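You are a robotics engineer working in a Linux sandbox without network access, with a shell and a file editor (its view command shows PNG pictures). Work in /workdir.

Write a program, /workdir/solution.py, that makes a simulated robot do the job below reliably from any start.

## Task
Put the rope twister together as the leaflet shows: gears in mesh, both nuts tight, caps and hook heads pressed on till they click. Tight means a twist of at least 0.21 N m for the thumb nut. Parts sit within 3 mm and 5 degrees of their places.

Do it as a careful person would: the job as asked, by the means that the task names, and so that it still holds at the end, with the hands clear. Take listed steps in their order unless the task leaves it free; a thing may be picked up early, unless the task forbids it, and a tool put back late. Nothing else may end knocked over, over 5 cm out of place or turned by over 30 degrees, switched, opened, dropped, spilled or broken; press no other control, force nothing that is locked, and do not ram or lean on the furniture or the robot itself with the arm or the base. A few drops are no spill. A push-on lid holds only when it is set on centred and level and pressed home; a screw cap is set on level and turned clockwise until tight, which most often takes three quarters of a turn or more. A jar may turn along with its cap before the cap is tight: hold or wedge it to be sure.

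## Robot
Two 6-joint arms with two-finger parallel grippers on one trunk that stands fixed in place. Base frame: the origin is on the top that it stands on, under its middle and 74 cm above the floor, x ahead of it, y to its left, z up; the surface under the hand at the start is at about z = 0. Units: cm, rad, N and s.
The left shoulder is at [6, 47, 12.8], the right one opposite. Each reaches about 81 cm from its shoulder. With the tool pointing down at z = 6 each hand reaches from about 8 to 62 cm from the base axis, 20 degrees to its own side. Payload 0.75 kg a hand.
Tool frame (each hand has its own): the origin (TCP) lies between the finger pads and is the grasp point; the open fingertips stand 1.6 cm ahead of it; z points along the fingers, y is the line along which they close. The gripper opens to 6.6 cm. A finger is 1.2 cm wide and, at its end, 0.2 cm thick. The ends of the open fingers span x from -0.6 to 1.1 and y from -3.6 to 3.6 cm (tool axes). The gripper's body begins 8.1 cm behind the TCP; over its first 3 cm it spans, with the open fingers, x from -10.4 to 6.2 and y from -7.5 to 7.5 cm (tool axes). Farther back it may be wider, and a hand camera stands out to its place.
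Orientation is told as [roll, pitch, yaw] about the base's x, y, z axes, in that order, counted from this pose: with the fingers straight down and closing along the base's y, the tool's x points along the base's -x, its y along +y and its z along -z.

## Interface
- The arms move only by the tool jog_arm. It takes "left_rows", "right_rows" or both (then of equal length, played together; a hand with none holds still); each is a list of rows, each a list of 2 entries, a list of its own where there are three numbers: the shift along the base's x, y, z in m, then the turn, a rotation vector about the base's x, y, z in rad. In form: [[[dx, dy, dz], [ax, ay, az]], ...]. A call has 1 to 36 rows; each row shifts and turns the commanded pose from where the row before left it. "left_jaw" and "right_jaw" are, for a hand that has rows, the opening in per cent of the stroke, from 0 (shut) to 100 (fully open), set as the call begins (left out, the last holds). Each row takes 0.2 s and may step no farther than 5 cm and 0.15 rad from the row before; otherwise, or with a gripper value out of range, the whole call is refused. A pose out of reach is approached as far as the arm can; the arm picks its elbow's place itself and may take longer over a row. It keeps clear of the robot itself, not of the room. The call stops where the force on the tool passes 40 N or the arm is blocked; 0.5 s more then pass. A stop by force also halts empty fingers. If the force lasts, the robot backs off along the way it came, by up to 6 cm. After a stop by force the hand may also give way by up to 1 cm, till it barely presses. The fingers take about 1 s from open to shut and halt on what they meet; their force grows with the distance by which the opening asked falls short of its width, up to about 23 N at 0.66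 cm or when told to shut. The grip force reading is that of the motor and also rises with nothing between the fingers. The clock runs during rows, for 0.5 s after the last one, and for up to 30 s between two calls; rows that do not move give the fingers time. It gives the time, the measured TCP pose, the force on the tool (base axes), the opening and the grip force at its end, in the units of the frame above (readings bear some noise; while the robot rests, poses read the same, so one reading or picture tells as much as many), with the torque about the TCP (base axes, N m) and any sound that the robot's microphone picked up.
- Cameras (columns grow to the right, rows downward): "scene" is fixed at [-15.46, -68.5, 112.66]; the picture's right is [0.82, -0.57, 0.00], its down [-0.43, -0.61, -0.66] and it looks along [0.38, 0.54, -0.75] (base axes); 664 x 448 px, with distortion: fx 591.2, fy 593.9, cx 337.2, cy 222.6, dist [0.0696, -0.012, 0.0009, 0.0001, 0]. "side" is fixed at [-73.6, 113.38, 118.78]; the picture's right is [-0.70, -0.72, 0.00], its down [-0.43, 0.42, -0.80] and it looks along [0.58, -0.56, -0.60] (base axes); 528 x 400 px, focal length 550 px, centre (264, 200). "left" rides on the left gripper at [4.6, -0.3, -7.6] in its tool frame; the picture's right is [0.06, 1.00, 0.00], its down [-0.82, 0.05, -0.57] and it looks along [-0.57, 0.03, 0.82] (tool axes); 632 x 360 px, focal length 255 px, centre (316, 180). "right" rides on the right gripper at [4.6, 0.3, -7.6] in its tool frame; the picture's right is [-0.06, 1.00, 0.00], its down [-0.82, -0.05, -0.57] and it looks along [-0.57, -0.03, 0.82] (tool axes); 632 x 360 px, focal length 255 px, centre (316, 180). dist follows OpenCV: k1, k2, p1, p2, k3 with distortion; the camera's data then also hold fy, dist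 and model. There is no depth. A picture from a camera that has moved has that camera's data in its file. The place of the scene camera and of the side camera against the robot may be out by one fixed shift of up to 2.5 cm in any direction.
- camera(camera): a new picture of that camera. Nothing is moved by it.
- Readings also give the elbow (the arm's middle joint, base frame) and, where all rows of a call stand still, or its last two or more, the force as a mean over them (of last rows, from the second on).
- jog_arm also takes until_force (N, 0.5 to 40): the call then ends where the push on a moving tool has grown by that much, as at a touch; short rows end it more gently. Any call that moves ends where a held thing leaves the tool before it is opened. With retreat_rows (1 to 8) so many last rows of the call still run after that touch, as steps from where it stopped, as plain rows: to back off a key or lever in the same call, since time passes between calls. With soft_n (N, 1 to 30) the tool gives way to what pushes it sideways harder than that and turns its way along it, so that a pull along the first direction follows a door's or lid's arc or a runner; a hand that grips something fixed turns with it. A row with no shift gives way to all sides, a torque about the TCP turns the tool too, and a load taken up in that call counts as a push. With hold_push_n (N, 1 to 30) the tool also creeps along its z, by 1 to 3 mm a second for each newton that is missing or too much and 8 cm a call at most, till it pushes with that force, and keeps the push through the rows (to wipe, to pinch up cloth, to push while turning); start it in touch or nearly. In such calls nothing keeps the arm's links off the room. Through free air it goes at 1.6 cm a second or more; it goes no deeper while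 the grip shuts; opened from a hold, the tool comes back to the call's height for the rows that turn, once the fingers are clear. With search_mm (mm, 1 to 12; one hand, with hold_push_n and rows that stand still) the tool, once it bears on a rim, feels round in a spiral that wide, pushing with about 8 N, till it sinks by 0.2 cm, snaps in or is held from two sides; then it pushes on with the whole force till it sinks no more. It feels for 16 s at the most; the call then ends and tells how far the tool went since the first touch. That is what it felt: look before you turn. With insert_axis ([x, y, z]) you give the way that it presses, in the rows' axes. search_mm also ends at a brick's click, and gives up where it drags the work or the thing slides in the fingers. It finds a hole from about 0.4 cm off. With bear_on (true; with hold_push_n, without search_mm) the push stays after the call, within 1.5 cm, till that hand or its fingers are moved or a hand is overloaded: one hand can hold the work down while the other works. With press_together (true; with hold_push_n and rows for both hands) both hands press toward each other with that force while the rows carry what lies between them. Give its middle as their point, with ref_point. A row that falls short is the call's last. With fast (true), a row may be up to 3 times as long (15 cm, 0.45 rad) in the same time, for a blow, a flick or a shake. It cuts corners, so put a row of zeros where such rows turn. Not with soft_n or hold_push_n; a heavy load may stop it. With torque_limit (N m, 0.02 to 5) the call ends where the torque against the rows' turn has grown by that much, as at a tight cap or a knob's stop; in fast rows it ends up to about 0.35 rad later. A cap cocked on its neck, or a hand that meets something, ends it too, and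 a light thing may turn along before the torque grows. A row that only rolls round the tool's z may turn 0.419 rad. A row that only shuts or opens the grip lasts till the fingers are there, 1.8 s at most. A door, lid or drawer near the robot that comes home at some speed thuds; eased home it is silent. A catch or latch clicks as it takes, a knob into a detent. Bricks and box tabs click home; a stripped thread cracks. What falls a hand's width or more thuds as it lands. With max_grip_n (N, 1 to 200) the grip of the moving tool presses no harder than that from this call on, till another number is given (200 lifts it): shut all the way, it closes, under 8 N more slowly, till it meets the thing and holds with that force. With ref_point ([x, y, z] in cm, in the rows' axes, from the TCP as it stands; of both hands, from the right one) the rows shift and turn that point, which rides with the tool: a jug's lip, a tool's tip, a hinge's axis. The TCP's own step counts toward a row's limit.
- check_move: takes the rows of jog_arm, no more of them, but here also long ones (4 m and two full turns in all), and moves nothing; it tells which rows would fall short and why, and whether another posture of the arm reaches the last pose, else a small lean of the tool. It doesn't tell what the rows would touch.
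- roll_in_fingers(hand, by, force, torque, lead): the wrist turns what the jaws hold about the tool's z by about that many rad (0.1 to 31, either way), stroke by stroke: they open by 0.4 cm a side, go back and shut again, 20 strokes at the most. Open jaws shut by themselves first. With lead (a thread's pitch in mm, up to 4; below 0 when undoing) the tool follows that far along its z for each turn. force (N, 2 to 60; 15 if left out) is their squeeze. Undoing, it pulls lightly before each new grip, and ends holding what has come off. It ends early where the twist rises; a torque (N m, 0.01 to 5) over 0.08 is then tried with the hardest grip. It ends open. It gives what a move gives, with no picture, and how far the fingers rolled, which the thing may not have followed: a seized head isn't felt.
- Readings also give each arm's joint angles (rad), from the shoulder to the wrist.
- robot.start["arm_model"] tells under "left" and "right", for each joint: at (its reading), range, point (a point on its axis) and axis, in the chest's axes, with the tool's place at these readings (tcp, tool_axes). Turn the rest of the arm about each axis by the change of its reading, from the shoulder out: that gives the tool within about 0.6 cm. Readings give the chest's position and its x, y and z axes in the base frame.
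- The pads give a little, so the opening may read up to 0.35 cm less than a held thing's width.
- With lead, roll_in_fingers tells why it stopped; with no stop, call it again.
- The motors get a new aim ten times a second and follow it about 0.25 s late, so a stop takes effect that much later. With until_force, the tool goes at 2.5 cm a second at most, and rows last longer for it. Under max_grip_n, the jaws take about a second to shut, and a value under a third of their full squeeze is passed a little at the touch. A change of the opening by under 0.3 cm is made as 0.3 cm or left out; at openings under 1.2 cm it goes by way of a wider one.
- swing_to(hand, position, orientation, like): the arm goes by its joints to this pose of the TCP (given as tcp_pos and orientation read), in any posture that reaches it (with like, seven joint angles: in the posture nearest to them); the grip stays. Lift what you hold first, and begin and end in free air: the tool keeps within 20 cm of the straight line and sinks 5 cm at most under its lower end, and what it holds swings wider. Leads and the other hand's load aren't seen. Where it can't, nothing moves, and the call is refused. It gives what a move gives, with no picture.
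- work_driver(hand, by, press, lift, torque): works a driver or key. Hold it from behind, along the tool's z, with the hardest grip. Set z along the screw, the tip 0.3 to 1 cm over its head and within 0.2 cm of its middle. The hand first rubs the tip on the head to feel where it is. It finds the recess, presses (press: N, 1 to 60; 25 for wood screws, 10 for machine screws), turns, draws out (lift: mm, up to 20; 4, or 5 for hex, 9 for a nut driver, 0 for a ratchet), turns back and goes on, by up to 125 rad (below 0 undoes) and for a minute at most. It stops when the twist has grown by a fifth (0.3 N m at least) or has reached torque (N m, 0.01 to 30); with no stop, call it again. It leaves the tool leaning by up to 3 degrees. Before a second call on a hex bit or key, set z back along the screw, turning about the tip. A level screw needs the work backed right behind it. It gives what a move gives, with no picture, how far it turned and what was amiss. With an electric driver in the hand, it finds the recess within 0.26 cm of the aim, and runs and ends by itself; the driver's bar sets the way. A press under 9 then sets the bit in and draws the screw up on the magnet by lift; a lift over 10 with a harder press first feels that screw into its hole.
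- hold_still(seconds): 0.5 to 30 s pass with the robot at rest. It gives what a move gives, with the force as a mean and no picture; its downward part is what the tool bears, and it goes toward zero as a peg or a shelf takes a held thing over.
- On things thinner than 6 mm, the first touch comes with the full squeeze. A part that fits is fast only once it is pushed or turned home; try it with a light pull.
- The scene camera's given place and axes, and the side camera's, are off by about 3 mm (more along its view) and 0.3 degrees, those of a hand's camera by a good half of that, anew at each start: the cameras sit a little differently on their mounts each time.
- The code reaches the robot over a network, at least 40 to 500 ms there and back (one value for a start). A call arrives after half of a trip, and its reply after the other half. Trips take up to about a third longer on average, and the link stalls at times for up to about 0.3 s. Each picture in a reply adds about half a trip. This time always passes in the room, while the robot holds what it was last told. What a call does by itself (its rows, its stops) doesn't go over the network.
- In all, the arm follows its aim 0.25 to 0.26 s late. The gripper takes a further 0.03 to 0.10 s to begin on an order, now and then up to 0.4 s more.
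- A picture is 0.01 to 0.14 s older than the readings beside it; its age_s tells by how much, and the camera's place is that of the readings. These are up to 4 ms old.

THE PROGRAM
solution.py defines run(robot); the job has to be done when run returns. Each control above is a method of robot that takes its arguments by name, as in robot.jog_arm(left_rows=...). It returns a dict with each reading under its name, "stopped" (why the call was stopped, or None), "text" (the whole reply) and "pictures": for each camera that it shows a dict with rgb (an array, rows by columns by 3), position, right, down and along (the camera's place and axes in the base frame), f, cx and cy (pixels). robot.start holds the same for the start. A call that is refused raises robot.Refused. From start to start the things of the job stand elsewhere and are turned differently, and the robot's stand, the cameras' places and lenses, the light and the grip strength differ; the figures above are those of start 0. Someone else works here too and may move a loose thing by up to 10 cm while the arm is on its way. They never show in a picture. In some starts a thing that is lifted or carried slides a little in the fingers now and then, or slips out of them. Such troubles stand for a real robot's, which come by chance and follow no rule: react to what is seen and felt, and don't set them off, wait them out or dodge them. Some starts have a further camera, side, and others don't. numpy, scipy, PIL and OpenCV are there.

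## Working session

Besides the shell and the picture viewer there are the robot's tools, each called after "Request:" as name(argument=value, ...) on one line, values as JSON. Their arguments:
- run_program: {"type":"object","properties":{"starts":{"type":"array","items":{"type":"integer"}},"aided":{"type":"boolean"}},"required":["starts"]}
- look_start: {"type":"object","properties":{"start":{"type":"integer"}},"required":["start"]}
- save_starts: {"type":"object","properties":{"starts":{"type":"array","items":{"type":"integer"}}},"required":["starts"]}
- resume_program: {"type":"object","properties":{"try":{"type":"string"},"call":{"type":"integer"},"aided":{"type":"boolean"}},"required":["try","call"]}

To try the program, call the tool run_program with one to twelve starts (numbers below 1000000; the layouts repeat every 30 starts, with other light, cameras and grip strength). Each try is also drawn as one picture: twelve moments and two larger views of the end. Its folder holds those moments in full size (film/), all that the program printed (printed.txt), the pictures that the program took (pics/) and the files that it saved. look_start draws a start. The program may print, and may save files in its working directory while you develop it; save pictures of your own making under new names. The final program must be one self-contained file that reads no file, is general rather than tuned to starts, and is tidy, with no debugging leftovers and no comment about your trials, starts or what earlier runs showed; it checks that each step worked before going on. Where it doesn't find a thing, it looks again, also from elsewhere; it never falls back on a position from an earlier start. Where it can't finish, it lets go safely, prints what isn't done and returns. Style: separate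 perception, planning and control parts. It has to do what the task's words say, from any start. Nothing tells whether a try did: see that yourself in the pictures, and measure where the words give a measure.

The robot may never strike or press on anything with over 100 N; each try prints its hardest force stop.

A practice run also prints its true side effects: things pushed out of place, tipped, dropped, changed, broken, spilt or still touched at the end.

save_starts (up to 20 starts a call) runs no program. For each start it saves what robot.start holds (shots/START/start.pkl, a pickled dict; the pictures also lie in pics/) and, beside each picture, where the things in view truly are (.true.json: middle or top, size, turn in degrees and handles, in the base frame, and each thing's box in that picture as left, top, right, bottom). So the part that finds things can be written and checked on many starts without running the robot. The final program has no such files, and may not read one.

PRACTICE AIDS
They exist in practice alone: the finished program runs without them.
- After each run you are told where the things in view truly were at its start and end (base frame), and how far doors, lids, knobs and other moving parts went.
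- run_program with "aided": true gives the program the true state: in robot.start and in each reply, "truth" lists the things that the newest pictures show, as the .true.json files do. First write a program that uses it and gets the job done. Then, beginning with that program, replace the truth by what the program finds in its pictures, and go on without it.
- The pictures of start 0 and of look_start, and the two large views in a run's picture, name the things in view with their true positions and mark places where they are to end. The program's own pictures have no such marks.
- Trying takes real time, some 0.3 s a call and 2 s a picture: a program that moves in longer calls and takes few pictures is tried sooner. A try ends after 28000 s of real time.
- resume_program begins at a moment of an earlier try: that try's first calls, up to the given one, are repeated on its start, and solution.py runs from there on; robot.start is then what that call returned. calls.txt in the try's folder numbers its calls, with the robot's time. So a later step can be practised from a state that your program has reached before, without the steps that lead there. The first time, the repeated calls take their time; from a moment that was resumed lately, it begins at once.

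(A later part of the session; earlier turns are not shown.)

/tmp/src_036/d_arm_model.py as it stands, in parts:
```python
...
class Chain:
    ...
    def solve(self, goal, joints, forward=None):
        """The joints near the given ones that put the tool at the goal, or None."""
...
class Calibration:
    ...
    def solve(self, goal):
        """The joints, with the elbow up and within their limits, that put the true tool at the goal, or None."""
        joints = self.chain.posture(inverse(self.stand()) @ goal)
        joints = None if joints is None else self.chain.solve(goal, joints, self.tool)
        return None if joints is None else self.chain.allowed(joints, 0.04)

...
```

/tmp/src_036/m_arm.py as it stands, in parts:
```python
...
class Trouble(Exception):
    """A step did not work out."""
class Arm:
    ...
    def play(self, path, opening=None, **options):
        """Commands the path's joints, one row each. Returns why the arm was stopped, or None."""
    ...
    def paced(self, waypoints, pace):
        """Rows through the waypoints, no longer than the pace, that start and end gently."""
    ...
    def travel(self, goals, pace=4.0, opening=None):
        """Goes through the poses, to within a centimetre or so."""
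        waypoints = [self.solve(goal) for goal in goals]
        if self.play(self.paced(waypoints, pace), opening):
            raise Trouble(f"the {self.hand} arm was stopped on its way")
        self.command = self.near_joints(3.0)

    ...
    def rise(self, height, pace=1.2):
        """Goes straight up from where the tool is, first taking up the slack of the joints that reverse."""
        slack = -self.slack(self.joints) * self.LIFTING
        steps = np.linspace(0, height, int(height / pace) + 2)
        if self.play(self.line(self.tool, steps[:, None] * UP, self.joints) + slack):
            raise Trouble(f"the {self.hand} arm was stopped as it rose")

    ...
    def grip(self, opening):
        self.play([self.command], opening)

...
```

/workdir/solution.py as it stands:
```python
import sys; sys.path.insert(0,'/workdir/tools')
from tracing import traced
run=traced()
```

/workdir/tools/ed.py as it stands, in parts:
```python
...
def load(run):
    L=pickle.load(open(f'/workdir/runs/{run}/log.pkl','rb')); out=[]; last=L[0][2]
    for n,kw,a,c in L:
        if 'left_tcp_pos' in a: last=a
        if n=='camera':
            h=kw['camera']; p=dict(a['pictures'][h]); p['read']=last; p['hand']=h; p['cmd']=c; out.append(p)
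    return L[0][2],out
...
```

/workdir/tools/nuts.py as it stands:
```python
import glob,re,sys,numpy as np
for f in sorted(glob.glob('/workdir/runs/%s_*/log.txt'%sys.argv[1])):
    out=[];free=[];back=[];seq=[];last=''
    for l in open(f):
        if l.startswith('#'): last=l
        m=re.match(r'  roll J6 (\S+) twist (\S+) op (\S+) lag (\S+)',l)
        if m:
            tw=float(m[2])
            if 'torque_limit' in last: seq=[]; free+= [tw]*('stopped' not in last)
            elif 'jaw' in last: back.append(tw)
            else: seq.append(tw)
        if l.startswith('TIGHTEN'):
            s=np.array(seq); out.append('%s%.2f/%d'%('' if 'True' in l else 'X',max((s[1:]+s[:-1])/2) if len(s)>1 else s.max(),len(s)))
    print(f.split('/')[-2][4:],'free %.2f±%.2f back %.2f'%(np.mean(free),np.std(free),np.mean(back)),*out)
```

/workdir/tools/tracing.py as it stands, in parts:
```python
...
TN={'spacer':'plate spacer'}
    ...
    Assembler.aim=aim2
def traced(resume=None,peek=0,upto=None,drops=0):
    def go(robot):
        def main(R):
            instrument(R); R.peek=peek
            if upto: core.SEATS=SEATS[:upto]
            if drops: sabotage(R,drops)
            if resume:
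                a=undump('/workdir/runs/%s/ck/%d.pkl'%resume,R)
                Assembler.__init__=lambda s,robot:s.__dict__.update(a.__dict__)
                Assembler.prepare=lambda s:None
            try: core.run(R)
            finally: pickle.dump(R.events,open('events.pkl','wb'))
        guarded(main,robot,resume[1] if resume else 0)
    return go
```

```bash
cd /workdir && grep -ho 'heard:[^|]*' runs/036_*/log.txt | sed 's/[0-9.]*//g' | sort | uniq -c | sort -rn | head -5; cat >> tools/tracing.py <<'E'
def midroute(R,count,pool=19):
    """Opens the fingers somewhere on the way in `count` of the loaded travels."""
    start=int(os.getcwd().split('start')[-1]); rng=np.random.default_rng(start); S=R.say
    chosen=set(rng.choice(pool,count,replace=False).tolist()); S('SABOTAGE travels',sorted(chosen)); travel=Arm.travel; n=[0]
    def travel2(arm,goals,pace=4.0,opening=None):
        if arm.load: n[0]+=1
        if not arm.load or n[0]-1 not in chosen: return travel(arm,goals,pace,opening)
        path=arm.paced([arm.solve(g) for g in goals],pace); k=max(1,int(rng.uniform(.15,1.0)*(len(path)-2)))
        arm.play(path[:k]); arm.play(path[k:k+2],arm.opening+.6); kind=arm.load.kind
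        arm.rise(1.5); arm.grip(0); R.camera(camera='scene')
        S('DROP',arm.hand,'%d/%d'%(k,len(path)),kind.name,[(t['centre'],t.get('tilt')) for t in R.truth or [] if t['name']==TN.get(kind.name,kind.name)])
        raise Trouble('dropped')
    Arm.travel=travel2
E
sed -i 's/^def traced(resume=None,peek=0,upto=None,drops=0):/def traced(resume=None,peek=0,upto=None,drops=0,mid=0):/; s/^            if drops: sabotage(R,drops)/&\n            if mid: midroute(R,mid)/' tools/tracing.py; sed -i 's/traced()/traced(mid=3)/' solution.py; cat solution.py; cat > tools/rec.sh <<'E'
#!/bin/bash
# recovery digest: rec.sh RUNDIR
grep -E '!!|DROP|SEARCHED|CONFIRM|EXAMINE|  find|LOWER.*False|route |force|REFUSED|Traceback|Error|PICK.*tilt [1-9][0-9]' /workdir/runs/$1/log.txt | grep -v 'torque' | sed 's/ yaw [-0-9.]*//g; s/TROUBLE //; s/outdated False//' | cut -c1-${2:-150}
E
```

```text
     60 heard: snap
import sys; sys.path.insert(0,'/workdir/tools')
from tracing import traced
run=traced(mid=3)
```

Request:
run_program(starts=[153,154,157,158,159,168,170,173], aided=true)

```text
start 153: the program ran to its end; ended at 2605 s after 1363 calls; force stops 0; side effects: none; picture: runs/037_start153/film.png
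truly, at the start (base frame, cm): centre gear middle [2.2, 32.9, 1.7], turned -110.0 degrees; crank gear middle [17.6, -1.3, 3.2], turned -166.0 degrees; horseshoe plate middle [29.8, 49.8, 0.5], turned -142.0 degrees; small gear middle [14.5, 10.5, 2.0], turned 75.0 degrees; small gear middle [39.5, 2.0, 2.0], turned 94.0 degrees; small gear middle [27.6, -10.9, 2.0], turned -167.0 degrees; plate spacer middle [33.1, 31.4, 0.7], turned 29.0 degrees; plate spacer middle [13.3, 33.9, 0.7], turned 126.0 degrees; hook head middle [20.2, 12.0, 2.1], turned -43.0 degrees; hook head middle [20.5, 32.5, 2.1], turned -165.0 degrees; hook head middle [38.7, -10.4, 2.1], turned 96.0 degrees; thumb nut middle [14.8, 17.9, 0.9], turned -124.0 degrees; axle cap middle [26.5, 32.9, 0.8], turned 153.0 degrees; thumb nut middle [17.8, -17.0, 0.9], turned -44.0 degrees; axle cap middle [51.9, -9.2, 0.8], turned -38.0 degrees; dowel blank middle [42.0, -47.7, 2.8], turned -90.0 degrees
truly, at the end (base frame, cm): centre gear middle [29.5, 19.8, 3.5], turned -37.0 degrees; crank gear middle [29.3, 12.7, 5.0], turned -137.0 degrees; horseshoe plate middle [29.5, 20.6, 3.6], turned -90.0 degrees; small gear middle [34.0, 17.1, 3.8], turned -35.0 degrees; small gear middle [29.5, 24.9, 3.8], turned 127.0 degrees; small gear middle [25.0, 17.1, 3.8], turned 71.0 degrees; plate spacer middle [25.0, 22.4, 2.4], turned 74.0 degrees; plate spacer middle [34.0, 22.3, 2.4], turned -144.0 degrees; hook head middle [25.0, 17.1, 6.6], turned -159.0 degrees; hook head middle [34.0, 17.2, 6.6], turned 155.0 degrees; hook head middle [29.6, 24.9, 6.6], turned -160.0 degrees; thumb nut middle [34.0, 22.4, 5.0], turned 36.0 degrees; axle cap middle [29.5, 19.7, 6.1], turned 93.0 degrees; thumb nut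 middle [25.0, 22.4, 5.0], turned 96.0 degrees; axle cap middle [29.5, 12.9, 6.1], turned -63.0 degrees; guide bridge middle [26.5, -25.8, 1.1], turned -90.0 degrees

start 154: the program ran to its end; ended at 2577 s after 997 calls; force stops 0; side effects: none; picture: runs/037_start154/film.png
truly, at the start (base frame, cm): centre gear middle [21.7, 34.4, 1.7], turned 113.0 degrees; crank gear middle [19.7, 18.6, 3.2], turned 27.0 degrees; horseshoe plate middle [38.2, 34.5, 0.5], turned 79.0 degrees; small gear middle [30.1, -21.2, 2.0], turned 66.0 degrees; small gear middle [54.5, -21.0, 2.0], turned -41.0 degrees; small gear middle [38.8, -5.1, 2.0], turned 105.0 degrees; plate spacer middle [22.4, 10.8, 0.7], turned 74.0 degrees; plate spacer middle [46.5, 21.4, 0.7], turned 109.0 degrees; hook head middle [34.3, 46.9, 2.1], turned 124.0 degrees; hook head middle [25.5, 44.3, 2.1], turned 122.0 degrees; hook head middle [46.9, -6.3, 2.1], turned 17.0 degrees; thumb nut middle [29.1, -8.1, 0.9], turned -53.0 degrees; axle cap middle [47.3, 2.1, 0.8], turned 30.0 degrees; thumb nut middle [20.8, 2.3, 0.9], turned 124.0 degrees; axle cap middle [25.6, -3.5, 0.8], turned 97.0 degrees; guide bridge middle [31.5, -30.8, 1.1], turned -90.0 degrees
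truly, at the end (base frame, cm): centre gear middle [34.5, 14.8, 3.5], turned 54.0 degrees; crank gear middle [14.2, 10.3, 1.1], turned -154.0 degrees; horseshoe plate middle [38.2, 34.5, 0.5], turned 79.0 degrees; small gear middle [39.0, 12.1, 3.8], turned 118.0 degrees; small gear middle [30.0, 12.1, 3.8], turned 132.0 degrees; small gear middle [34.5, 20.0, 3.8], turned 149.0 degrees; plate spacer middle [22.8, 9.2, 0.7], turned 36.0 degrees; plate spacer middle [46.5, 21.4, 0.7], turned 109.0 degrees; hook head middle [34.3, 46.9, 2.1], turned 124.0 degrees; hook head middle [25.5, 44.3, 2.1], turned 122.0 degrees; hook head middle [46.9, -6.3, 2.1], turned 17.0 degrees; thumb nut middle [29.1, -8.1, 0.9], turned -53.0 degrees; axle cap middle [47.3, 2.1, 0.8], turned 30.0 degrees; thumb nut middle [20.8, 2.3, 0.9], turned 124.0 degrees; axle cap middle [25.6, -3.5, 0.8], turned 97.0 degrees; guide bridge middle [31.5, -30.8, 1.1], turned -90.0 degrees
Stopped: the crank gear would not go home (no crank gear is to be seen within reach). Not fitted: crank gear, spacer, spacer, horseshoe plate, thumb nut, thumb nut, axle cap, axle cap, hook head, hook head, hook head.

start 157: the program ran to its end; ended at 2310 s after 1043 calls; force stops 0; side effects: none; picture: runs/037_start157/film.png
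truly, at the start (base frame, cm): centre gear middle [15.3, 32.8, 1.7], turned 100.0 degrees; crank gear middle [25.1, -4.9, 3.2], turned 139.0 degrees; horseshoe plate middle [40.9, 35.2, 0.5], turned -83.0 degrees; small gear middle [22.6, 18.1, 2.0], turned -51.0 degrees; small gear middle [42.5, -18.4, 2.0], turned -105.0 degrees; small gear middle [57.4, -16.9, 2.0], turned 102.0 degrees; plate spacer middle [17.2, 10.3, 0.7], turned 116.0 degrees; plate spacer middle [11.5, 11.5, 0.7], turned -41.0 degrees; hook head middle [45.4, 23.4, 2.1], turned -80.0 degrees; hook head middle [24.5, 38.4, 2.1], turned 155.0 degrees; hook head middle [41.6, -2.2, 2.1], turned -18.0 degrees; thumb nut middle [31.4, -14.6, 0.9], turned -34.0 degrees; axle cap middle [52.1, -14.5, 0.8], turned -86.0 degrees; thumb nut middle [41.8, -11.9, 0.9], turned -82.0 degrees; axle cap middle [37.5, -7.1, 0.8], turned 124.0 degrees; dowel blank middle [47.0, -52.7, 2.8], turned -90.0 degrees
truly, at the end (base frame, cm): centre gear middle [34.5, 14.7, 3.5], turned 159.0 degrees; crank gear middle [34.5, 7.6, 5.0], turned -90.0 degrees; horseshoe plate middle [34.4, 15.6, 3.6], turned -90.0 degrees; small gear middle [39.0, 12.1, 3.8], turned -34.0 degrees; small gear middle [34.5, 19.9, 3.8], turned -48.0 degrees; small gear middle [30.0, 12.1, 3.8], turned -145.0 degrees; plate spacer middle [29.9, 17.3, 2.4], turned 160.0 degrees; plate spacer middle [38.9, 17.4, 2.4], turned -101.0 degrees; hook head middle [34.5, 20.0, 6.6], turned 70.0 degrees; hook head middle [39.0, 12.1, 6.6], turned 169.0 degrees; hook head middle [30.0, 12.1, 6.6], turned -11.0 degrees; thumb nut middle [39.0, 17.3, 5.0], turned 63.0 degrees; axle cap middle [34.5, 8.0, 6.1], turned -40.0 degrees; thumb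 nut middle [30.0, 17.3, 5.0], turned 99.0 degrees; axle cap middle [34.5, 14.7, 6.1], turned 158.0 degrees; guide bridge middle [31.5, -30.8, 1.1], turned -90.0 degrees

start 158: the program ran to its end; ended at 3563 s after 1323 calls; force stops 0; side effects: none; picture: runs/037_start158/film.png
truly, at the start (base frame, cm): centre gear middle [22.5, 27.2, 1.7], turned -126.0 degrees; crank gear middle [23.9, -2.2, 3.2], turned 138.0 degrees; horseshoe plate middle [44.5, 40.3, 0.5], turned 133.0 degrees; small gear middle [29.2, -11.9, 2.0], turned 68.0 degrees; small gear middle [42.3, -14.1, 2.0], turned 41.0 degrees; small gear middle [32.9, -20.9, 2.0], turned 111.0 degrees; plate spacer middle [8.0, 33.5, 0.7], turned -172.0 degrees; plate spacer middle [22.8, 16.6, 0.7], turned -171.0 degrees; hook head middle [30.9, 33.6, 2.1], turned -178.0 degrees; hook head middle [32.0, 26.7, 2.1], turned -148.0 degrees; hook head middle [42.1, -2.1, 2.1], turned -3.0 degrees; thumb nut middle [37.9, -4.4, 0.9], turned -9.0 degrees; axle cap middle [35.9, -14.6, 0.8], turned 167.0 degrees; thumb nut middle [18.2, 13.6, 0.9], turned -164.0 degrees; axle cap middle [13.2, -2.4, 0.8], turned 118.0 degrees; dowel blank middle [47.0, -52.7, 2.8], turned -90.0 degrees
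truly, at the end (base frame, cm): centre gear middle [34.5, 14.8, 3.5], turned -171.0 degrees; crank gear middle [23.9, -2.2, 3.2], turned 138.0 degrees; horseshoe plate middle [44.5, 40.3, 0.5], turned 133.0 degrees; small gear middle [24.4, -2.6, 5.4], turned 90.0 degrees; small gear middle [34.5, 19.9, 3.8], turned 70.0 degrees; small gear middle [39.0, 12.2, 3.8], turned 130.0 degrees; plate spacer middle [8.0, 33.5, 0.7], turned -172.0 degrees; plate spacer middle [22.8, 16.6, 0.7], turned -171.0 degrees; hook head middle [30.9, 33.6, 2.1], turned -178.0 degrees; hook head middle [32.0, 26.7, 2.1], turned -148.0 degrees; hook head middle [42.1, -2.1, 2.1], turned -3.0 degrees; thumb nut middle [37.9, -4.4, 0.9], turned -9.0 degrees; axle cap middle [35.9, -14.6, 0.8], turned 167.0 degrees; thumb nut middle [18.2, 13.6, 0.9], turned -164.0 degrees; axle cap middle [13.2, -2.4, 0.8], turned 118.0 degrees; guide bridge middle [31.5, -30.8, 1.1], turned -90.0 degrees
Stopped: the small gear would not go home (no small gear is to be seen within reach). Not fitted: small gear, crank gear, spacer, spacer, horseshoe plate, thumb nut, thumb nut, axle cap, axle cap, hook head, hook head, hook head.

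start 159: the program ran to its end; ended at 2457 s after 1265 calls; force stops 0; side effects: none; picture: runs/037_start159/film.png
truly, at the start (base frame, cm): centre gear middle [14.6, 24.8, 1.7], turned 32.0 degrees; crank gear middle [40.0, -9.6, 3.2], turned -142.0 degrees; horseshoe plate middle [22.5, 43.2, 0.5], turned 98.0 degrees; small gear middle [37.5, -20.7, 2.0], turned 108.0 degrees; small gear middle [28.7, -4.0, 2.0], turned 69.0 degrees; small gear middle [30.5, -19.2, 2.0], turned 3.0 degrees; plate spacer middle [25.9, 33.6, 0.7], turned 105.0 degrees; plate spacer middle [47.1, 13.0, 0.7], turned -71.0 degrees; hook head middle [35.0, 32.9, 2.1], turned 174.0 degrees; hook head middle [43.2, 42.8, 2.1], turned -118.0 degrees; hook head middle [48.2, -10.7, 2.1], turned 11.0 degrees; thumb nut middle [16.1, 13.3, 0.9], turned 52.0 degrees; axle cap middle [46.5, 1.6, 0.8], turned 137.0 degrees; thumb nut middle [24.0, 16.3, 0.9], turned 154.0 degrees; axle cap middle [22.9, 2.8, 0.8], turned 72.0 degrees; rope twister leaflet middle [60.5, 17.2, 13.3], turned -87.0 degrees
truly, at the end (base frame, cm): centre gear middle [34.5, 14.8, 3.5], turned 21.0 degrees; crank gear middle [34.4, 7.6, 5.0], turned -95.0 degrees; horseshoe plate middle [34.5, 15.7, 3.6], turned -91.0 degrees; small gear middle [30.0, 12.2, 3.8], turned 157.0 degrees; small gear middle [39.0, 12.1, 3.8], turned -126.0 degrees; plate spacer middle [39.0, 17.3, 2.4], turned -42.0 degrees; hook head middle [39.0, 12.1, 6.6], turned -133.0 degrees; hook head middle [34.5, 20.0, 6.6], turned 169.0 degrees; hook head middle [30.0, 12.2, 6.6], turned 24.0 degrees; thumb nut middle [39.0, 17.3, 5.0], turned -152.0 degrees; axle cap middle [34.5, 14.7, 6.1], turned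 -88.0 degrees; thumb nut middle [30.0, 17.3, 5.0], turned -127.0 degrees; axle cap middle [34.5, 7.9, 6.1], turned -170.0 degrees; guide bridge middle [31.5, -30.8, 1.1], turned -90.0 degrees; grooved backer middle [44.5, -31.0, 1.5], turned -90.0 degrees; dowel blank middle [47.0, -52.7, 2.8], turned -90.0 degrees

start 168: the program ran to its end; ended at 2180 s after 1098 calls; force stops 0; side effects: none; picture: runs/037_start168/film.png
truly, at the start (base frame, cm): centre gear middle [16.1, 19.6, 1.7], turned 100.0 degrees; crank gear middle [29.6, -7.1, 3.2], turned 78.0 degrees; horseshoe plate middle [43.5, 33.7, 0.5], turned -90.0 degrees; small gear middle [32.4, 28.7, 2.0], turned -22.0 degrees; small gear middle [33.5, -20.1, 2.0], turned 134.0 degrees; small gear middle [46.2, -2.1, 2.0], turned 140.0 degrees; plate spacer middle [28.3, 35.1, 0.7], turned -89.0 degrees; plate spacer middle [29.8, 46.5, 0.7], turned 51.0 degrees; hook head middle [21.6, 31.7, 2.1], turned -132.0 degrees; hook head middle [14.0, 7.2, 2.1], turned -58.0 degrees; hook head middle [38.5, -6.4, 2.1], turned 178.0 degrees; thumb nut middle [20.5, -9.1, 0.9], turned -77.0 degrees; axle cap middle [46.6, 22.6, 0.8], turned -140.0 degrees; thumb nut middle [40.1, -21.7, 0.9], turned -41.0 degrees; axle cap middle [22.9, 10.1, 0.8], turned 162.0 degrees; dowel blank middle [47.0, -52.7, 2.8], turned -90.0 degrees
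truly, at the end (base frame, cm): centre gear middle [34.5, 14.8, 3.5], turned 81.0 degrees; crank gear middle [34.6, 7.6, 5.0], turned -69.0 degrees; horseshoe plate middle [34.4, 15.7, 3.6], turned -90.0 degrees; small gear middle [39.0, 12.1, 3.8], turned -32.0 degrees; small gear middle [34.5, 19.9, 3.8], turned 179.0 degrees; small gear middle [30.0, 12.1, 3.8], turned -102.0 degrees; plate spacer middle [30.0, 17.3, 2.4], turned -90.0 degrees; hook head middle [39.0, 12.1, 6.6], turned -102.0 degrees; hook head middle [34.5, 19.9, 6.6], turned -101.0 degrees; hook head middle [29.9, 12.2, 6.6], turned -180.0 degrees; thumb nut middle [39.0, 17.4, 5.0], turned -9.0 degrees; axle cap middle [34.5, 7.9, 6.1], turned 10.0 degrees; thumb nut middle [30.0, 17.4, 5.0], turned 129.0 degrees; axle cap middle [34.5, 14.8, 6.1], turned 103.0 degrees; guide bridge middle [31.5, -30.8, 1.1], turned -90.0 degrees; grooved backer middle [44.5, -31.0, 1.5], turned -90.0 degrees

start 170: the program ran to its end; ended at 2836 s after 1335 calls; force stops 0; side effects: none; picture: runs/037_start170/film.png
truly, at the start (base frame, cm): centre gear middle [30.6, 31.5, 1.7], turned 55.0 degrees; crank gear middle [13.7, 11.8, 3.2], turned -178.0 degrees; horseshoe plate middle [47.4, 44.7, 0.5], turned -32.0 degrees; small gear middle [31.3, -21.6, 2.0], turned 50.0 degrees; small gear middle [48.2, -18.3, 2.0], turned -105.0 degrees; small gear middle [46.6, 2.0, 2.0], turned -120.0 degrees; plate spacer middle [20.3, 6.4, 0.7], turned -179.0 degrees; plate spacer middle [23.6, 12.9, 0.7], turned 147.0 degrees; hook head middle [43.7, 14.5, 2.1], turned 21.0 degrees; hook head middle [47.0, 32.3, 2.1], turned -43.0 degrees; hook head middle [32.1, -4.8, 2.1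], turned -171.0 degrees; thumb nut middle [27.6, -3.2, 0.9], turned 114.0 degrees; axle cap middle [42.3, -9.3, 0.8], turned 51.0 degrees; thumb nut middle [57.6, -19.9, 0.9], turned -23.0 degrees; axle cap middle [47.6, 8.1, 0.8], turned -169.0 degrees; rope twister leaflet middle [61.6, 11.8, 13.3], turned -90.0 degrees
truly, at the end (base frame, cm): centre gear middle [34.5, 14.7, 3.5], turned -13.0 degrees; crank gear middle [34.6, 7.6, 5.0], turned -77.0 degrees; horseshoe plate middle [34.5, 15.6, 3.6], turned -90.0 degrees; small gear middle [39.0, 12.1, 3.8], turned 138.0 degrees; small gear middle [34.5, 19.9, 3.8], turned -21.0 degrees; small gear middle [30.0, 12.1, 3.8], turned -117.0 degrees; plate spacer middle [39.0, 17.3, 2.4], turned -74.0 degrees; plate spacer middle [30.0, 17.3, 2.4], turned 147.0 degrees; hook head middle [30.0, 12.1, 6.6], turned -12.0 degrees; hook head middle [39.0, 12.1, 6.6], turned -45.0 degrees; hook head middle [34.5, 19.9, 6.6], turned -45.0 degrees; thumb nut middle [39.0, 17.4, 5.0], turned 6.0 degrees; axle cap middle [34.5, 7.9, 6.1], turned -142.0 degrees; thumb nut middle [30.0, 17.4, 5.0], turned 96.0 degrees; axle cap middle [34.5, 14.7, 6.1], turned -47.0 degrees; guide bridge middle [31.5, -30.8, 1.1], turned -90.0 degrees

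start 173: the program ran to its end; ended at 3626 s after 1150 calls; force stops 0; side effects: none; picture: runs/037_start173/film.png
truly, at the start (base frame, cm): centre gear middle [18.6, 27.8, 1.7], turned 50.0 degrees; crank gear middle [21.0, -3.2, 3.2], turned -14.0 degrees; horseshoe plate middle [39.4, 33.7, 0.5], turned 178.0 degrees; small gear middle [48.6, -17.6, 2.0], turned 38.0 degrees; small gear middle [38.5, -18.7, 2.0], turned 82.0 degrees; small gear middle [35.6, -10.6, 2.0], turned 160.0 degrees; plate spacer middle [20.7, 38.0, 0.7], turned 121.0 degrees; plate spacer middle [28.8, 31.7, 0.7], turned 37.0 degrees; hook head middle [55.3, -4.9, 2.1], turned 124.0 degrees; hook head middle [30.6, -2.2, 2.1], turned 115.0 degrees; hook head middle [24.9, 10.8, 2.1], turned -81.0 degrees; thumb nut middle [18.5, 9.3, 0.9], turned 55.0 degrees; axle cap middle [17.7, 15.5, 0.8], turned 94.0 degrees; thumb nut middle [45.2, -0.3, 0.9], turned -87.0 degrees; axle cap middle [43.2, -9.2, 0.8], turned 10.0 degrees; dowel blank middle [47.0, -52.7, 2.8], turned -90.0 degrees
truly, at the end (base frame, cm): centre gear middle [34.5, 14.7, 3.5], turned 86.0 degrees; crank gear middle [21.0, -3.2, 3.2], turned -14.0 degrees; horseshoe plate middle [39.4, 33.7, 0.5], turned 178.0 degrees; small gear middle [34.5, 20.0, 3.8], turned 119.0 degrees; small gear middle [39.0, 12.2, 3.8], turned -177.0 degrees; small gear middle [29.9, -0.5, 1.3], turned 110.0 degrees; plate spacer middle [20.7, 38.0, 0.7], turned 121.0 degrees; plate spacer middle [28.8, 31.7, 0.7], turned 37.0 degrees; hook head middle [55.3, -4.9, 2.1], turned 124.0 degrees; hook head middle [30.7, -2.0, 2.1], turned 112.0 degrees; hook head middle [24.9, 10.8, 2.1], turned -81.0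 degrees; thumb nut middle [18.5, 9.3, 0.9], turned 55.0 degrees; axle cap middle [17.7, 15.5, 0.8], turned 94.0 degrees; thumb nut middle [45.2, -0.3, 0.9], turned -87.0 degrees; axle cap middle [43.2, -9.2, 0.8], turned 10.0 degrees; guide bridge middle [31.5, -30.8, 1.1], turned -90.0 degrees
Stopped: the small gear would not go home (no small gear is to be seen within reach). Not fitted: small gear, crank gear, spacer, spacer, horseshoe plate, thumb nut, thumb nut, axle cap, axle cap, hook head, hook head, hook head.
```

```bash
cd /workdir; for s in 154 158 173; do echo "== $s"; bash tools/rec.sh 037_start$s | head -24; grep -E 'STOCK|strange|checkpoint' runs/037_start$s/log.txt | tail -4 | cut -c1-220; done
```

```text
== 154
DROP right 4/15 small gear [([39.0, 12.1, 3.8], 0), ([47.6, -13.3, 2.0], 0), ([34.5, 20.0, 3.8], 0)]
!! dropped
CONFIRM small gear [ 47.8 -12.6]
  find small gear 16.8 0.64 [47.78 -12.69 0.00] tilt 0.0 TRUE [47.6, -13.3, 2.0] tilt 0
SEARCHED missing [] strays [] 
!! the crank gear has slid in the fingers
!! the crank gear has slid in the fingers
CONFIRM crank gear [18.  18.7]
  find crank gear 27.5 0.69 [18.01 18.74 0.00] tilt 0.0 TRUE [18.4, 18.1, 3.2] tilt 0
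SEARCHED missing [] strays [] 
DROP left 5/8 crank gear [([14.2, 10.3, 1.1], 136)]
!! dropped
CONFIRM spacer [22.7  9.5]
  find crank gear 22.9 0.64 [16.37 9.87 3.36] tilt 136.3 TRUE [14.2, 10.3, 1.1] tilt 136
  find spacer 14.0 0.81 [22.69 9.55 0.00] tilt 0.0 TRUE [22.8, 9.2, 0.7] tilt 0
EXAMINE [22.5  9.5]
  find spacer 13.9 0.81 [22.69 9.54 0.00] tilt 0.0 TRUE [22.8, 9.2, 0.7] tilt 0
SEARCHED missing [] strays [('crank gear', '[16.37 9.87 3.36] tilt 136.3')] 
!! no crank gear is to be seen within reach
EXAMINE [10. 10.]
  find crank gear 3.7 0.16 [16.01 10.05 3.06] tilt 142.2 TRUE [14.2, 10.3, 1.1] tilt 136
EXAMINE [16.8 12.8]
  find crank gear 24.1 0.67 [16.36 9.88 3.37] tilt 136.3 TRUE [14.2, 10.3, 1.1] tilt 136
SEARCHED missing [] strays [('crank gear', '[16.36 9.88 3.37] tilt 136.3')] 
  strange [10 10] [16 13] [18  8] [ 43 -27]* [ 47 -26]* [ 32 -26]* [58 38]*
== checkpoint 924 search real 2673 cpu 1045
STOCK missing {'crank gear': 1} leaflet [50.5  15.25] sp[23  9] sp[46 22] ho[38 36] th[21  3] th[29 -8] ax[47  3] ax[26 -3] ho[25 45] ho[47 -6] ho[34 48]
  strange [10 10] [18 11] [17  8] [43 20] [13  7] [ 47 -27]* [ 32 -26]*
== 158
DROP right 6/12 small gear [([24.4, -2.6, 5.4], 0), ([42.3, -14.1, 2.0], 0), ([32.9, -20.9, 2.0], 0)]
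!! dropped
EXAMINE [ 44.  -26.2]
  find small gear 3.0 0.19 [46.27 -26.64 -0.38] tilt 33.0 TRUE [42.3, -14.1, 2.0] tilt 0
EXAMINE [ 47.8 -26. ]
  find small gear 2.4 0.15 [47.29 -25.45 1.23] tilt 54.2 TRUE [42.3, -14.1, 2.0] tilt 0
EXAMINE [ 32.8 -26.2]
  find small gear 3.8 0.23 [34.63 -30.01 4.42] tilt 151.7 TRUE [32.9, -20.9, 2.0] tilt 0
  find small gear 2.5 0.15 [43.92 9.26 6.61] tilt 53.4 TRUE [24.4, -2.6, 5.4] tilt 0
SEARCHED missing ['small gear'] strays [] 
!! a part is not where it should be
CONFIRM small gear [10.9  3.1]
  find small gear 17.8 0.76 [10.98 3.19 0.00] tilt 0.0 TRUE [10.4, 2.8, 2.0] tilt 0
EXAMINE [51.  48.2]
  find small gear 0.4 0.03 [48.31 47.36 0.97] tilt 83.6 TRUE [24.4, -2.6, 5.4] tilt 0
EXAMINE [ 44.2 -26. ]
  find small gear 2.4 0.16 [46.50 -26.65 -0.35] tilt 27.5 TRUE [42.3, -14.1, 2.0] tilt 0
EXAMINE [ 31.8 -26.2]
  find small gear 2.6 0.19 [34.83 -29.20 3.27] tilt 152.0 TRUE [42.3, -14.1, 2.0] tilt 0
  find small gear 3.0 0.18 [43.65 8.71 6.79] tilt 54.5 TRUE [24.4, -2.6, 5.4] tilt 0
SEARCHED missing ['small gear'] strays [] 
EXAMINE [16.2 51.5]
  find small gear 1.8 0.22 [12.76 53.88 1.14] tilt 25.9 TRUE [34.5, 19.9, 3.8] tilt 0
EXAMINE [ 44.2 -26.2]
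  strange [ 44 -26]* [ 48 -26]* [ 33 -26]*
== checkpoint 1230 search real 3162 cpu 939
STOCK missing {'small gear': 1} leaflet [48.25  5.5 ] cr[25 -2] sp[23 17] sp[ 8 34] ho[44 42] th[19 14] th[39 -3] ax[ 37 -14] ax[14 -2] ho[43 -1] ho[32 28] ho[31 34]
  strange [ 44 -26]* [ 48 -26]* [ 33 -26]*
== 173
DROP right 5/12 small gear [([48.6, -17.6, 2.0], 0), ([38.5, -18.7, 2.0], 0), ([29.9, -0.5, 1.3], 114)]
!! dropped
EXAMINE [ 30.8 -27.2]
  find small gear 4.0 0.27 [34.91 -29.86 2.12] tilt 26.8 TRUE [38.5, -18.7, 2.0] tilt 0
EXAMINE [63.5 42.8]
  find small gear 2.3 0.16 [42.86 20.58 8.13] tilt 49.3 TRUE [29.9, -0.5, 1.3] tilt 114
SEARCHED missing ['small gear'] strays [] 
EXAMINE [26.  18.2]
  find small gear 0.7 0.05 [26.30 16.46 2.22] tilt 75.1 TRUE [34.5, 20.0, 3.8] tilt 0
EXAMINE [42.8 14.5]
  find small gear 0.7 0.10 [39.64 13.87 1.35] tilt 102.8 TRUE [39.0, 12.2, 3.8] tilt 0
EXAMINE [ 30.  -27.2]
  find small gear 3.0 0.19 [29.98 -30.17 2.79] tilt 144.0 TRUE [29.9, -0.5, 1.3] tilt 114
  find small gear 2.4 0.15 [43.51 9.12 6.33] tilt 46.6 TRUE [39.0, 12.2, 3.8] tilt 0
SEARCHED missing ['small gear'] strays [] 
!! no small gear is to be seen within reach
CONFIRM hook head [55.2 -5.4]
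  find small gear 2.1 0.14 [55.45 -1.01 2.57] tilt 120.5 TRUE [39.0, 12.2, 3.8] tilt 0
  find hook head 7.7 0.47 [55.08 -5.58 0.00] tilt 0.0 TRUE [55.3, -4.9, 2.1] tilt 0
EXAMINE [ 32.  -27.2]
  find small gear 2.9 0.18 [35.12 -29.93 2.00] tilt 30.0 TRUE [29.9, -0.5, 1.3] tilt 114
EXAMINE [63. 43.]
  find small gear 2.7 0.18 [43.18 22.63 7.76] tilt 49.6 TRUE [34.5, 20.0, 3.8] tilt 0
SEARCHED missing ['small gear'] strays [] 
  strange [26 18] [43 15] [ 30 -27]*
== checkpoint 1057 search real 2913 cpu 756
STOCK missing {'small gear': 1} leaflet [48.75 20.  ] cr[20 -3] sp[29 31] sp[21 38] ho[39 33] th[18  9] th[45 -1] ax[ 43 -10] ax[18 15] ho[55 -5] ho[31 -2] ho[25 10]
  strange [43 18] [26 18] [ 31 -27]* [63 43]*
```

```bash
cd /workdir && grep -n -B19 -A8 -m1 'has slid' runs/037_start154/log.txt | grep -v sight | cut -c1-200; for s in 153 157 159 168 170; do echo "== $s"; bash tools/rec.sh 037_start$s 130 | grep -v -E 'CONFIRM|SEARCHED missing \[\] strays \[\]|dropped|find.*tilt 0.0'; done
```

```text
450-# 335 t574 jog_ l 10 [-0.04  0.43 -5.19]  -> [19.37, 18.36, 9.22] F [0.2, -1.0, 4.0] op 3.97  
451-   miss (1.1 0.9 1.4|33 -23 -1) 0.58
453-  again True 0.92 [19.17 18.80 0.01] yaw 28 tilt 0.3 (0.1 0.4 0.0|4 0 0) TRUE [19.7, 18.6, 3.2] yaw 27.0 tilt 0
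454-# 337 t576 jog_ l 11 [-0.08 -0.07 -0.12]  -> [19.33, 18.18, 9.0] F [0.2, -0.6, 3.8] op 3.97  
455-   miss (0.4 -1.0 -1.0|-1 3 5) 0.58
456-# 338 t579 jog_ l 10 [-0.01  0.09 -5.73]  -> [19.27, 18.34, 3.26] F [-0.3, -1.1, 4.0] op 3.97  
457-   descended (-1.0 1.0 0.2|3 -1 2) 0.54
459-  down crank gear 0.91
460-# 340 t580 jog_ l 1 [0. 0. 0.] {'left_jaw': 0.0} -> [19.29, 18.33, 3.21] F [-0.8, -1.0, 9.3] op 2.29  
461-  pinched (-0.3 1.2 -0.1|-0 1 -10)
462-  load 305 [0.26 0.01 3.11] bias (0.0 -0.0 -0.0|0 0 -0)
463-# 342 t582 jog_ l 5 [ 0.1  -0.4   5.52]  -> [19.23, 18.32, 7.51] F [1.2, -1.0, -6.2] op 2.39  
465-  follow True 1.01 (4.9 0.3 6.1|-8 260 42) [18.67 18.76 3.74] yaw 26 tilt 14.5 TRUE [20.1, 18.7, 5.9] yaw 21.0 tilt 25
466-# 344 t591 jog_ l 19 [ 15.06 -10.06   5.83]  -> [34.16, 8.0, 14.06] F [-7.1, 6.0, -2.5] op 2.26  
468-  follow True 0.64 (4.3 -1.7 5.7|81 183 46) [33.90 8.74 9.38] yaw -88 tilt 12.3 TRUE [34.2, 7.3, 12.3] yaw -89.0 tilt 13
469:!! TROUBLE the crank gear has slid in the fingers
470-# 346 t596 jog_ l 3 [ 0.09 -0.17  0.55]  -> [34.37, 7.9, 14.51] F [-4.9, 5.8, -1.8] op 2.26  
471-# 347 t598 jog_ l 6 [ 0.06 -0.15  6.39]  -> [34.63, 7.52, 20.21] F [-4.5, 4.3, -4.1] op 2.26  
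472-SETDOWN [18.00 19.00 0.00] yaw -59 tilt 0.0
473-# 348 t601 jog_ l 10 [-16.6   11.21 -12.32]  -> [17.97, 18.95, 9.41] F [1.0, 0.4, 3.2] op 2.26  
475-  follow True 0.94 (-0.0 -0.0 0.1|-0 2 0) [18.33 18.65 4.88] yaw -60 tilt 0.7 TRUE [18.7, 18.1, 8.0] yaw -60.0 tilt 0
476-!! TROUBLE the crank gear has slid in the fingers
477-# 350 t603 jog_ l 10 [-0.21  0.24 -3.46]  -> [17.82, 19.0, 5.88] F [1.6, 0.5, 3.5] op 2.26  
== 153
DROP left 21/27 thumb nut [([34.0, 22.4, 5.0], 0), ([30.6, 15.5, 3.9], 180)]
EXAMINE [21.8 23.8]
  find thumb nut 0.9 0.18 [23.60 22.82 0.69] tilt 80.8 TRUE [30.6, 15.5, 3.9] tilt 180
EXAMINE [29.5  7.2]
  find thumb nut 0.5 0.06 [30.90 9.35 1.13] tilt 62.8 TRUE [30.6, 15.5, 3.9] tilt 180
EXAMINE [ 42.8 -21.8]
  find thumb nut 2.1 0.18 [42.89 -21.20 0.26] tilt 57.8 TRUE [30.6, 15.5, 3.9] tilt 180
EXAMINE [ 27.8 -21.5]
  find thumb nut 1.8 0.15 [27.52 -23.45 2.16] tilt 162.1 TRUE [30.6, 15.5, 3.9] tilt 180
EXAMINE [61.2 41.2]
  find thumb nut 0.0 0.00 [61.11 40.33 2.69] tilt 146.5 TRUE [34.0, 22.4, 5.0] tilt 0
  find thumb nut 12.5 0.54 [31.27 15.83 4.87] tilt 179.8 TRUE [30.6, 15.5, 3.9] tilt 180
SEARCHED missing [] strays [('thumb nut', '[31.27 15.83 4.87] tilt 179.8')] 
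PICK thumb nut right [31.27 15.83 4.87] tilt 179.8 lean 2.49 wt 0.65 op 1.6 cost 10.9 spot [14.00 14.00 0.00] tilt 0.0
!! the fingers did not get round the thumb nut
EXAMINE [17.5 49. ]
  find thumb nut 1.0 0.20 [15.86 51.75 3.25] tilt 162.4 TRUE [34.0, 22.3, 5.0] tilt 0
EXAMINE [ 43.  -21.8]
  find thumb nut 1.4 0.13 [42.93 -21.42 0.40] tilt 53.4 TRUE [30.6, 15.5, 3.9] tilt 180
EXAMINE [ 29.  -21.8]
  find thumb nut 3.3 0.24 [33.41 -23.55 0.10] tilt 34.3 TRUE [30.6, 15.5, 3.9] tilt 180
  find thumb nut 12.3 0.53 [31.30 15.84 4.86] tilt 179.6 TRUE [30.6, 15.5, 3.9] tilt 180
SEARCHED missing [] strays [('thumb nut', '[31.30 15.84 4.86] tilt 179.6')] 
PICK thumb nut left [31.30 15.84 4.86] tilt 179.6 lean 2.36 wt 0.78 op 1.6 cost 11.1 spot [15.00 18.00 0.00] tilt 0.0
  find thumb nut 11.4 0.59 [16.34 18.84 1.57] tilt 90.1 TRUE [15.5, 17.8, 1.5] tilt 90
SEARCHED missing [] strays [('thumb nut', '[16.34 18.84 1.57] tilt 90.1')] 
PICK thumb nut left [16.34 18.84 1.57] tilt 90.1 lean 1.05 wt 0.68 op 1.6 cost 3.2 spot [17.00 19.00 0.00] tilt 0.0
DROP right 3/10 axle cap [([29.5, 19.7, 6.1], 0), ([45.2, -3.3, 0.8], 0)]
DROP left 5/8 axle cap [([29.5, 19.7, 6.1], 0), ([38.8, -6.6, 0.9], 90)]
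  route clearance [-0.2  9.   9. ]
  find axle cap 10.0 0.68 [40.25 -6.83 0.98] tilt 89.6 TRUE [38.8, -6.6, 0.9] tilt 90
SEARCHED missing [] strays [('axle cap', '[40.25 -6.83 0.98] tilt 89.6')] 
PICK axle cap right [40.25 -6.83 0.98] tilt 89.6 lean 1.05 wt 0.55 op 1.6 cost 3.6 spot [29.00 3.00 0.00] tilt 0.0
== 157
DROP left 3/12 centre gear [([17.4, 29.8, 1.7], 0)]
LOWER small gear False h 0.96 (1.0 -0.9 9.6|-6 -4 -1)
DROP left 3/10 small gear [([39.0, 12.2, 3.8], 0), ([22.9, 3.3, 2.0], 0), ([57.4, -16.9, 2.0], 0)]
DROP right 5/8 axle cap [([52.1, -14.5, 0.8], 0), ([26.5, -0.8, 0.8], 0)]
== 159
DROP left 7/20 spacer [([30.5, 28.5, 0.7], 0), ([47.1, 13.0, 0.7], 0)]
DROP left 4/7 axle cap [([46.5, 1.6, 0.8], 0), ([30.0, 8.4, 2.6], 0)]
EXAMINE [ 29.5 -28.2]
  find axle cap 2.4 0.25 [32.68 -30.83 1.80] tilt 149.8 TRUE [46.5, 1.6, 0.8] tilt 0
EXAMINE [43.  55.5]
  find axle cap 1.1 0.11 [43.87 57.60 0.42] tilt 113.7 TRUE [30.0, 8.4, 2.6] tilt 0
  find axle cap 8.6 0.71 [28.73 7.39 1.87] tilt 0.8 TRUE [30.0, 8.4, 2.6] tilt 0
SEARCHED missing [] strays [('axle cap', '[28.73 7.39 1.87] tilt 0.8')] 
!! no axle cap is to be seen within reach
EXAMINE [56.5 53.8]
  find axle cap 1.0 0.11 [54.80 56.92 -0.54] tilt 73.1 TRUE [34.5, 14.7, 6.1] tilt 0
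EXAMINE [ 42.8 -17.5]
  find axle cap 1.2 0.13 [46.78 -12.13 2.25] tilt 84.7 TRUE [30.0, 8.4, 2.6] tilt 0
EXAMINE [ 28.2 -28. ]
  find axle cap 2.4 0.26 [31.96 -30.55 1.76] tilt 134.8 TRUE [30.0, 8.4, 2.6] tilt 0
  find axle cap 8.6 0.71 [28.72 7.38 1.84] tilt 0.9 TRUE [30.0, 8.4, 2.6] tilt 0
SEARCHED missing [] strays [('axle cap', '[28.72 7.38 1.84] tilt 0.9')] 
!! no axle cap is to be seen within reach
EXAMINE [ 29.8 -28.2]
  find axle cap 2.9 0.27 [31.92 -29.14 0.93] tilt 44.2 TRUE [30.0, 8.4, 2.6] tilt 0
  find axle cap 8.0 0.68 [28.77 7.38 1.85] tilt 1.0 TRUE [30.0, 8.4, 2.6] tilt 0
SEARCHED missing [] strays [('axle cap', '[28.77 7.38 1.85] tilt 1.0')] 
DROP left 5/13 axle cap [([34.5, 14.7, 6.1], 0), ([27.3, 10.0, 2.6], 0)]
EXAMINE [ 43.  -21.8]
  find axle cap 1.9 0.22 [43.79 -28.26 0.23] tilt 37.5 TRUE [27.3, 10.0, 2.6] tilt 0
EXAMINE [ 28.2 -28. ]
  find axle cap 2.7 0.26 [30.27 -28.74 1.63] tilt 147.8 TRUE [27.3, 10.0, 2.6] tilt 0
  find axle cap 7.6 0.63 [26.11 9.06 1.87] tilt 0.1 TRUE [27.3, 10.0, 2.6] tilt 0
SEARCHED missing [] strays [('axle cap', '[26.11 9.06 1.87] tilt 0.1')] 
== 168
DROP right 7/11 small gear [([39.0, 12.2, 3.8], 0), ([25.9, -0.9, 2.0], 0), ([46.2, -2.1, 2.0], 0)]
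DROP right 5/11 small gear [([39.0, 12.2, 3.8], 0), ([34.5, 19.9, 3.8], 0), ([42.5, -7.8, 1.3], 114)]
EXAMINE [44.5 -8.5]
  find small gear 11.8 0.49 [43.92 -10.04 2.12] tilt 113.9 TRUE [42.5, -7.8, 1.3] tilt 114
EXAMINE [17.8 48.8]
  find small gear 1.9 0.23 [16.10 50.88 3.46] tilt 166.9 TRUE [34.5, 19.9, 3.8] tilt 0
EXAMINE [16.8 42.5]
  find small gear 1.5 0.14 [14.07 36.59 2.51] tilt 152.1 TRUE [34.5, 19.9, 3.8] tilt 0
EXAMINE [ 30.2 -27.8]
  find small gear 3.5 0.23 [34.51 -29.52 1.08] tilt 30.1 TRUE [42.5, -7.8, 1.3] tilt 114
EXAMINE [60.5 33.8]
  find small gear 1.9 0.13 [56.88 33.09 0.70] tilt 53.5 TRUE [34.5, 19.9, 3.8] tilt 0
  find small gear 1.7 0.09 [35.86 14.24 8.43] tilt 70.5 TRUE [39.0, 12.2, 3.8] tilt 0
SEARCHED missing [] strays [('small gear', '[43.92 -10.04 2.12] tilt 113.9')] 
PICK small gear left [43.92 -10.04 2.12] tilt 113.9 lean 1.31 wt 0.69 op 1.6 cost 7.3 spot [21.00 3.00 0.00] tilt 0.0
DROP left 2/7 small gear [([39.0, 12.2, 3.8], 0), ([34.5, 19.9, 3.8], 0), ([22.5, 4.9, 2.0], 0)]
== 170
DROP left 23/26 thumb nut [([38.8, 15.0, 5.0], 1), ([57.6, -19.9, 0.9], 0)]
EXAMINE [ 42.2 -27. ]
  find thumb nut 2.3 0.20 [46.12 -27.33 0.30] tilt 49.7 TRUE [57.6, -19.9, 0.9] tilt 0
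EXAMINE [ 31. -27.]
  find thumb nut 2.9 0.24 [34.02 -29.25 -0.06] tilt 31.5 TRUE [57.6, -19.9, 0.9] tilt 0
  find thumb nut 9.4 0.48 [38.16 15.06 4.09] tilt 0.6 TRUE [38.8, 15.0, 5.0] tilt 1
SEARCHED missing [] strays [('thumb nut', '[38.16 15.06 4.09] tilt 0.6')] 
DROP left 6/23 thumb nut [([37.7, 25.4, 0.9], 0), ([57.6, -19.9, 0.9], 0)]
DROP left 29/32 thumb nut [([36.5, 34.7, 0.9], 180), ([57.6, -19.9, 0.9], 0)]
  find thumb nut 13.7 0.61 [35.88 34.91 1.94] tilt 179.0 TRUE [36.5, 34.7, 0.9] tilt 180
SEARCHED missing [] strays [('thumb nut', '[35.88 34.91 1.94] tilt 179.0')] 
PICK thumb nut left [35.88 34.91 1.94] tilt 179.0 lean 2.49 wt 0.64 op 1.6 cost 8.3 spot [35.00 30.00 0.00] tilt 0.0
EXAMINE [36.  30.5]
  find thumb nut 9.6 0.52 [36.67 30.12 1.59] tilt 91.6 TRUE [36.5, 30.2, 1.5] tilt 90
SEARCHED missing [] strays [('thumb nut', '[36.67 30.12 1.59] tilt 91.6')] 
PICK thumb nut left [36.67 30.12 1.59] tilt 91.6 lean 1.05 wt 0.61 op 1.6 cost 2.9 spot [36.00 29.00 0.00] tilt 0.0
!! a part is not where it should be
```

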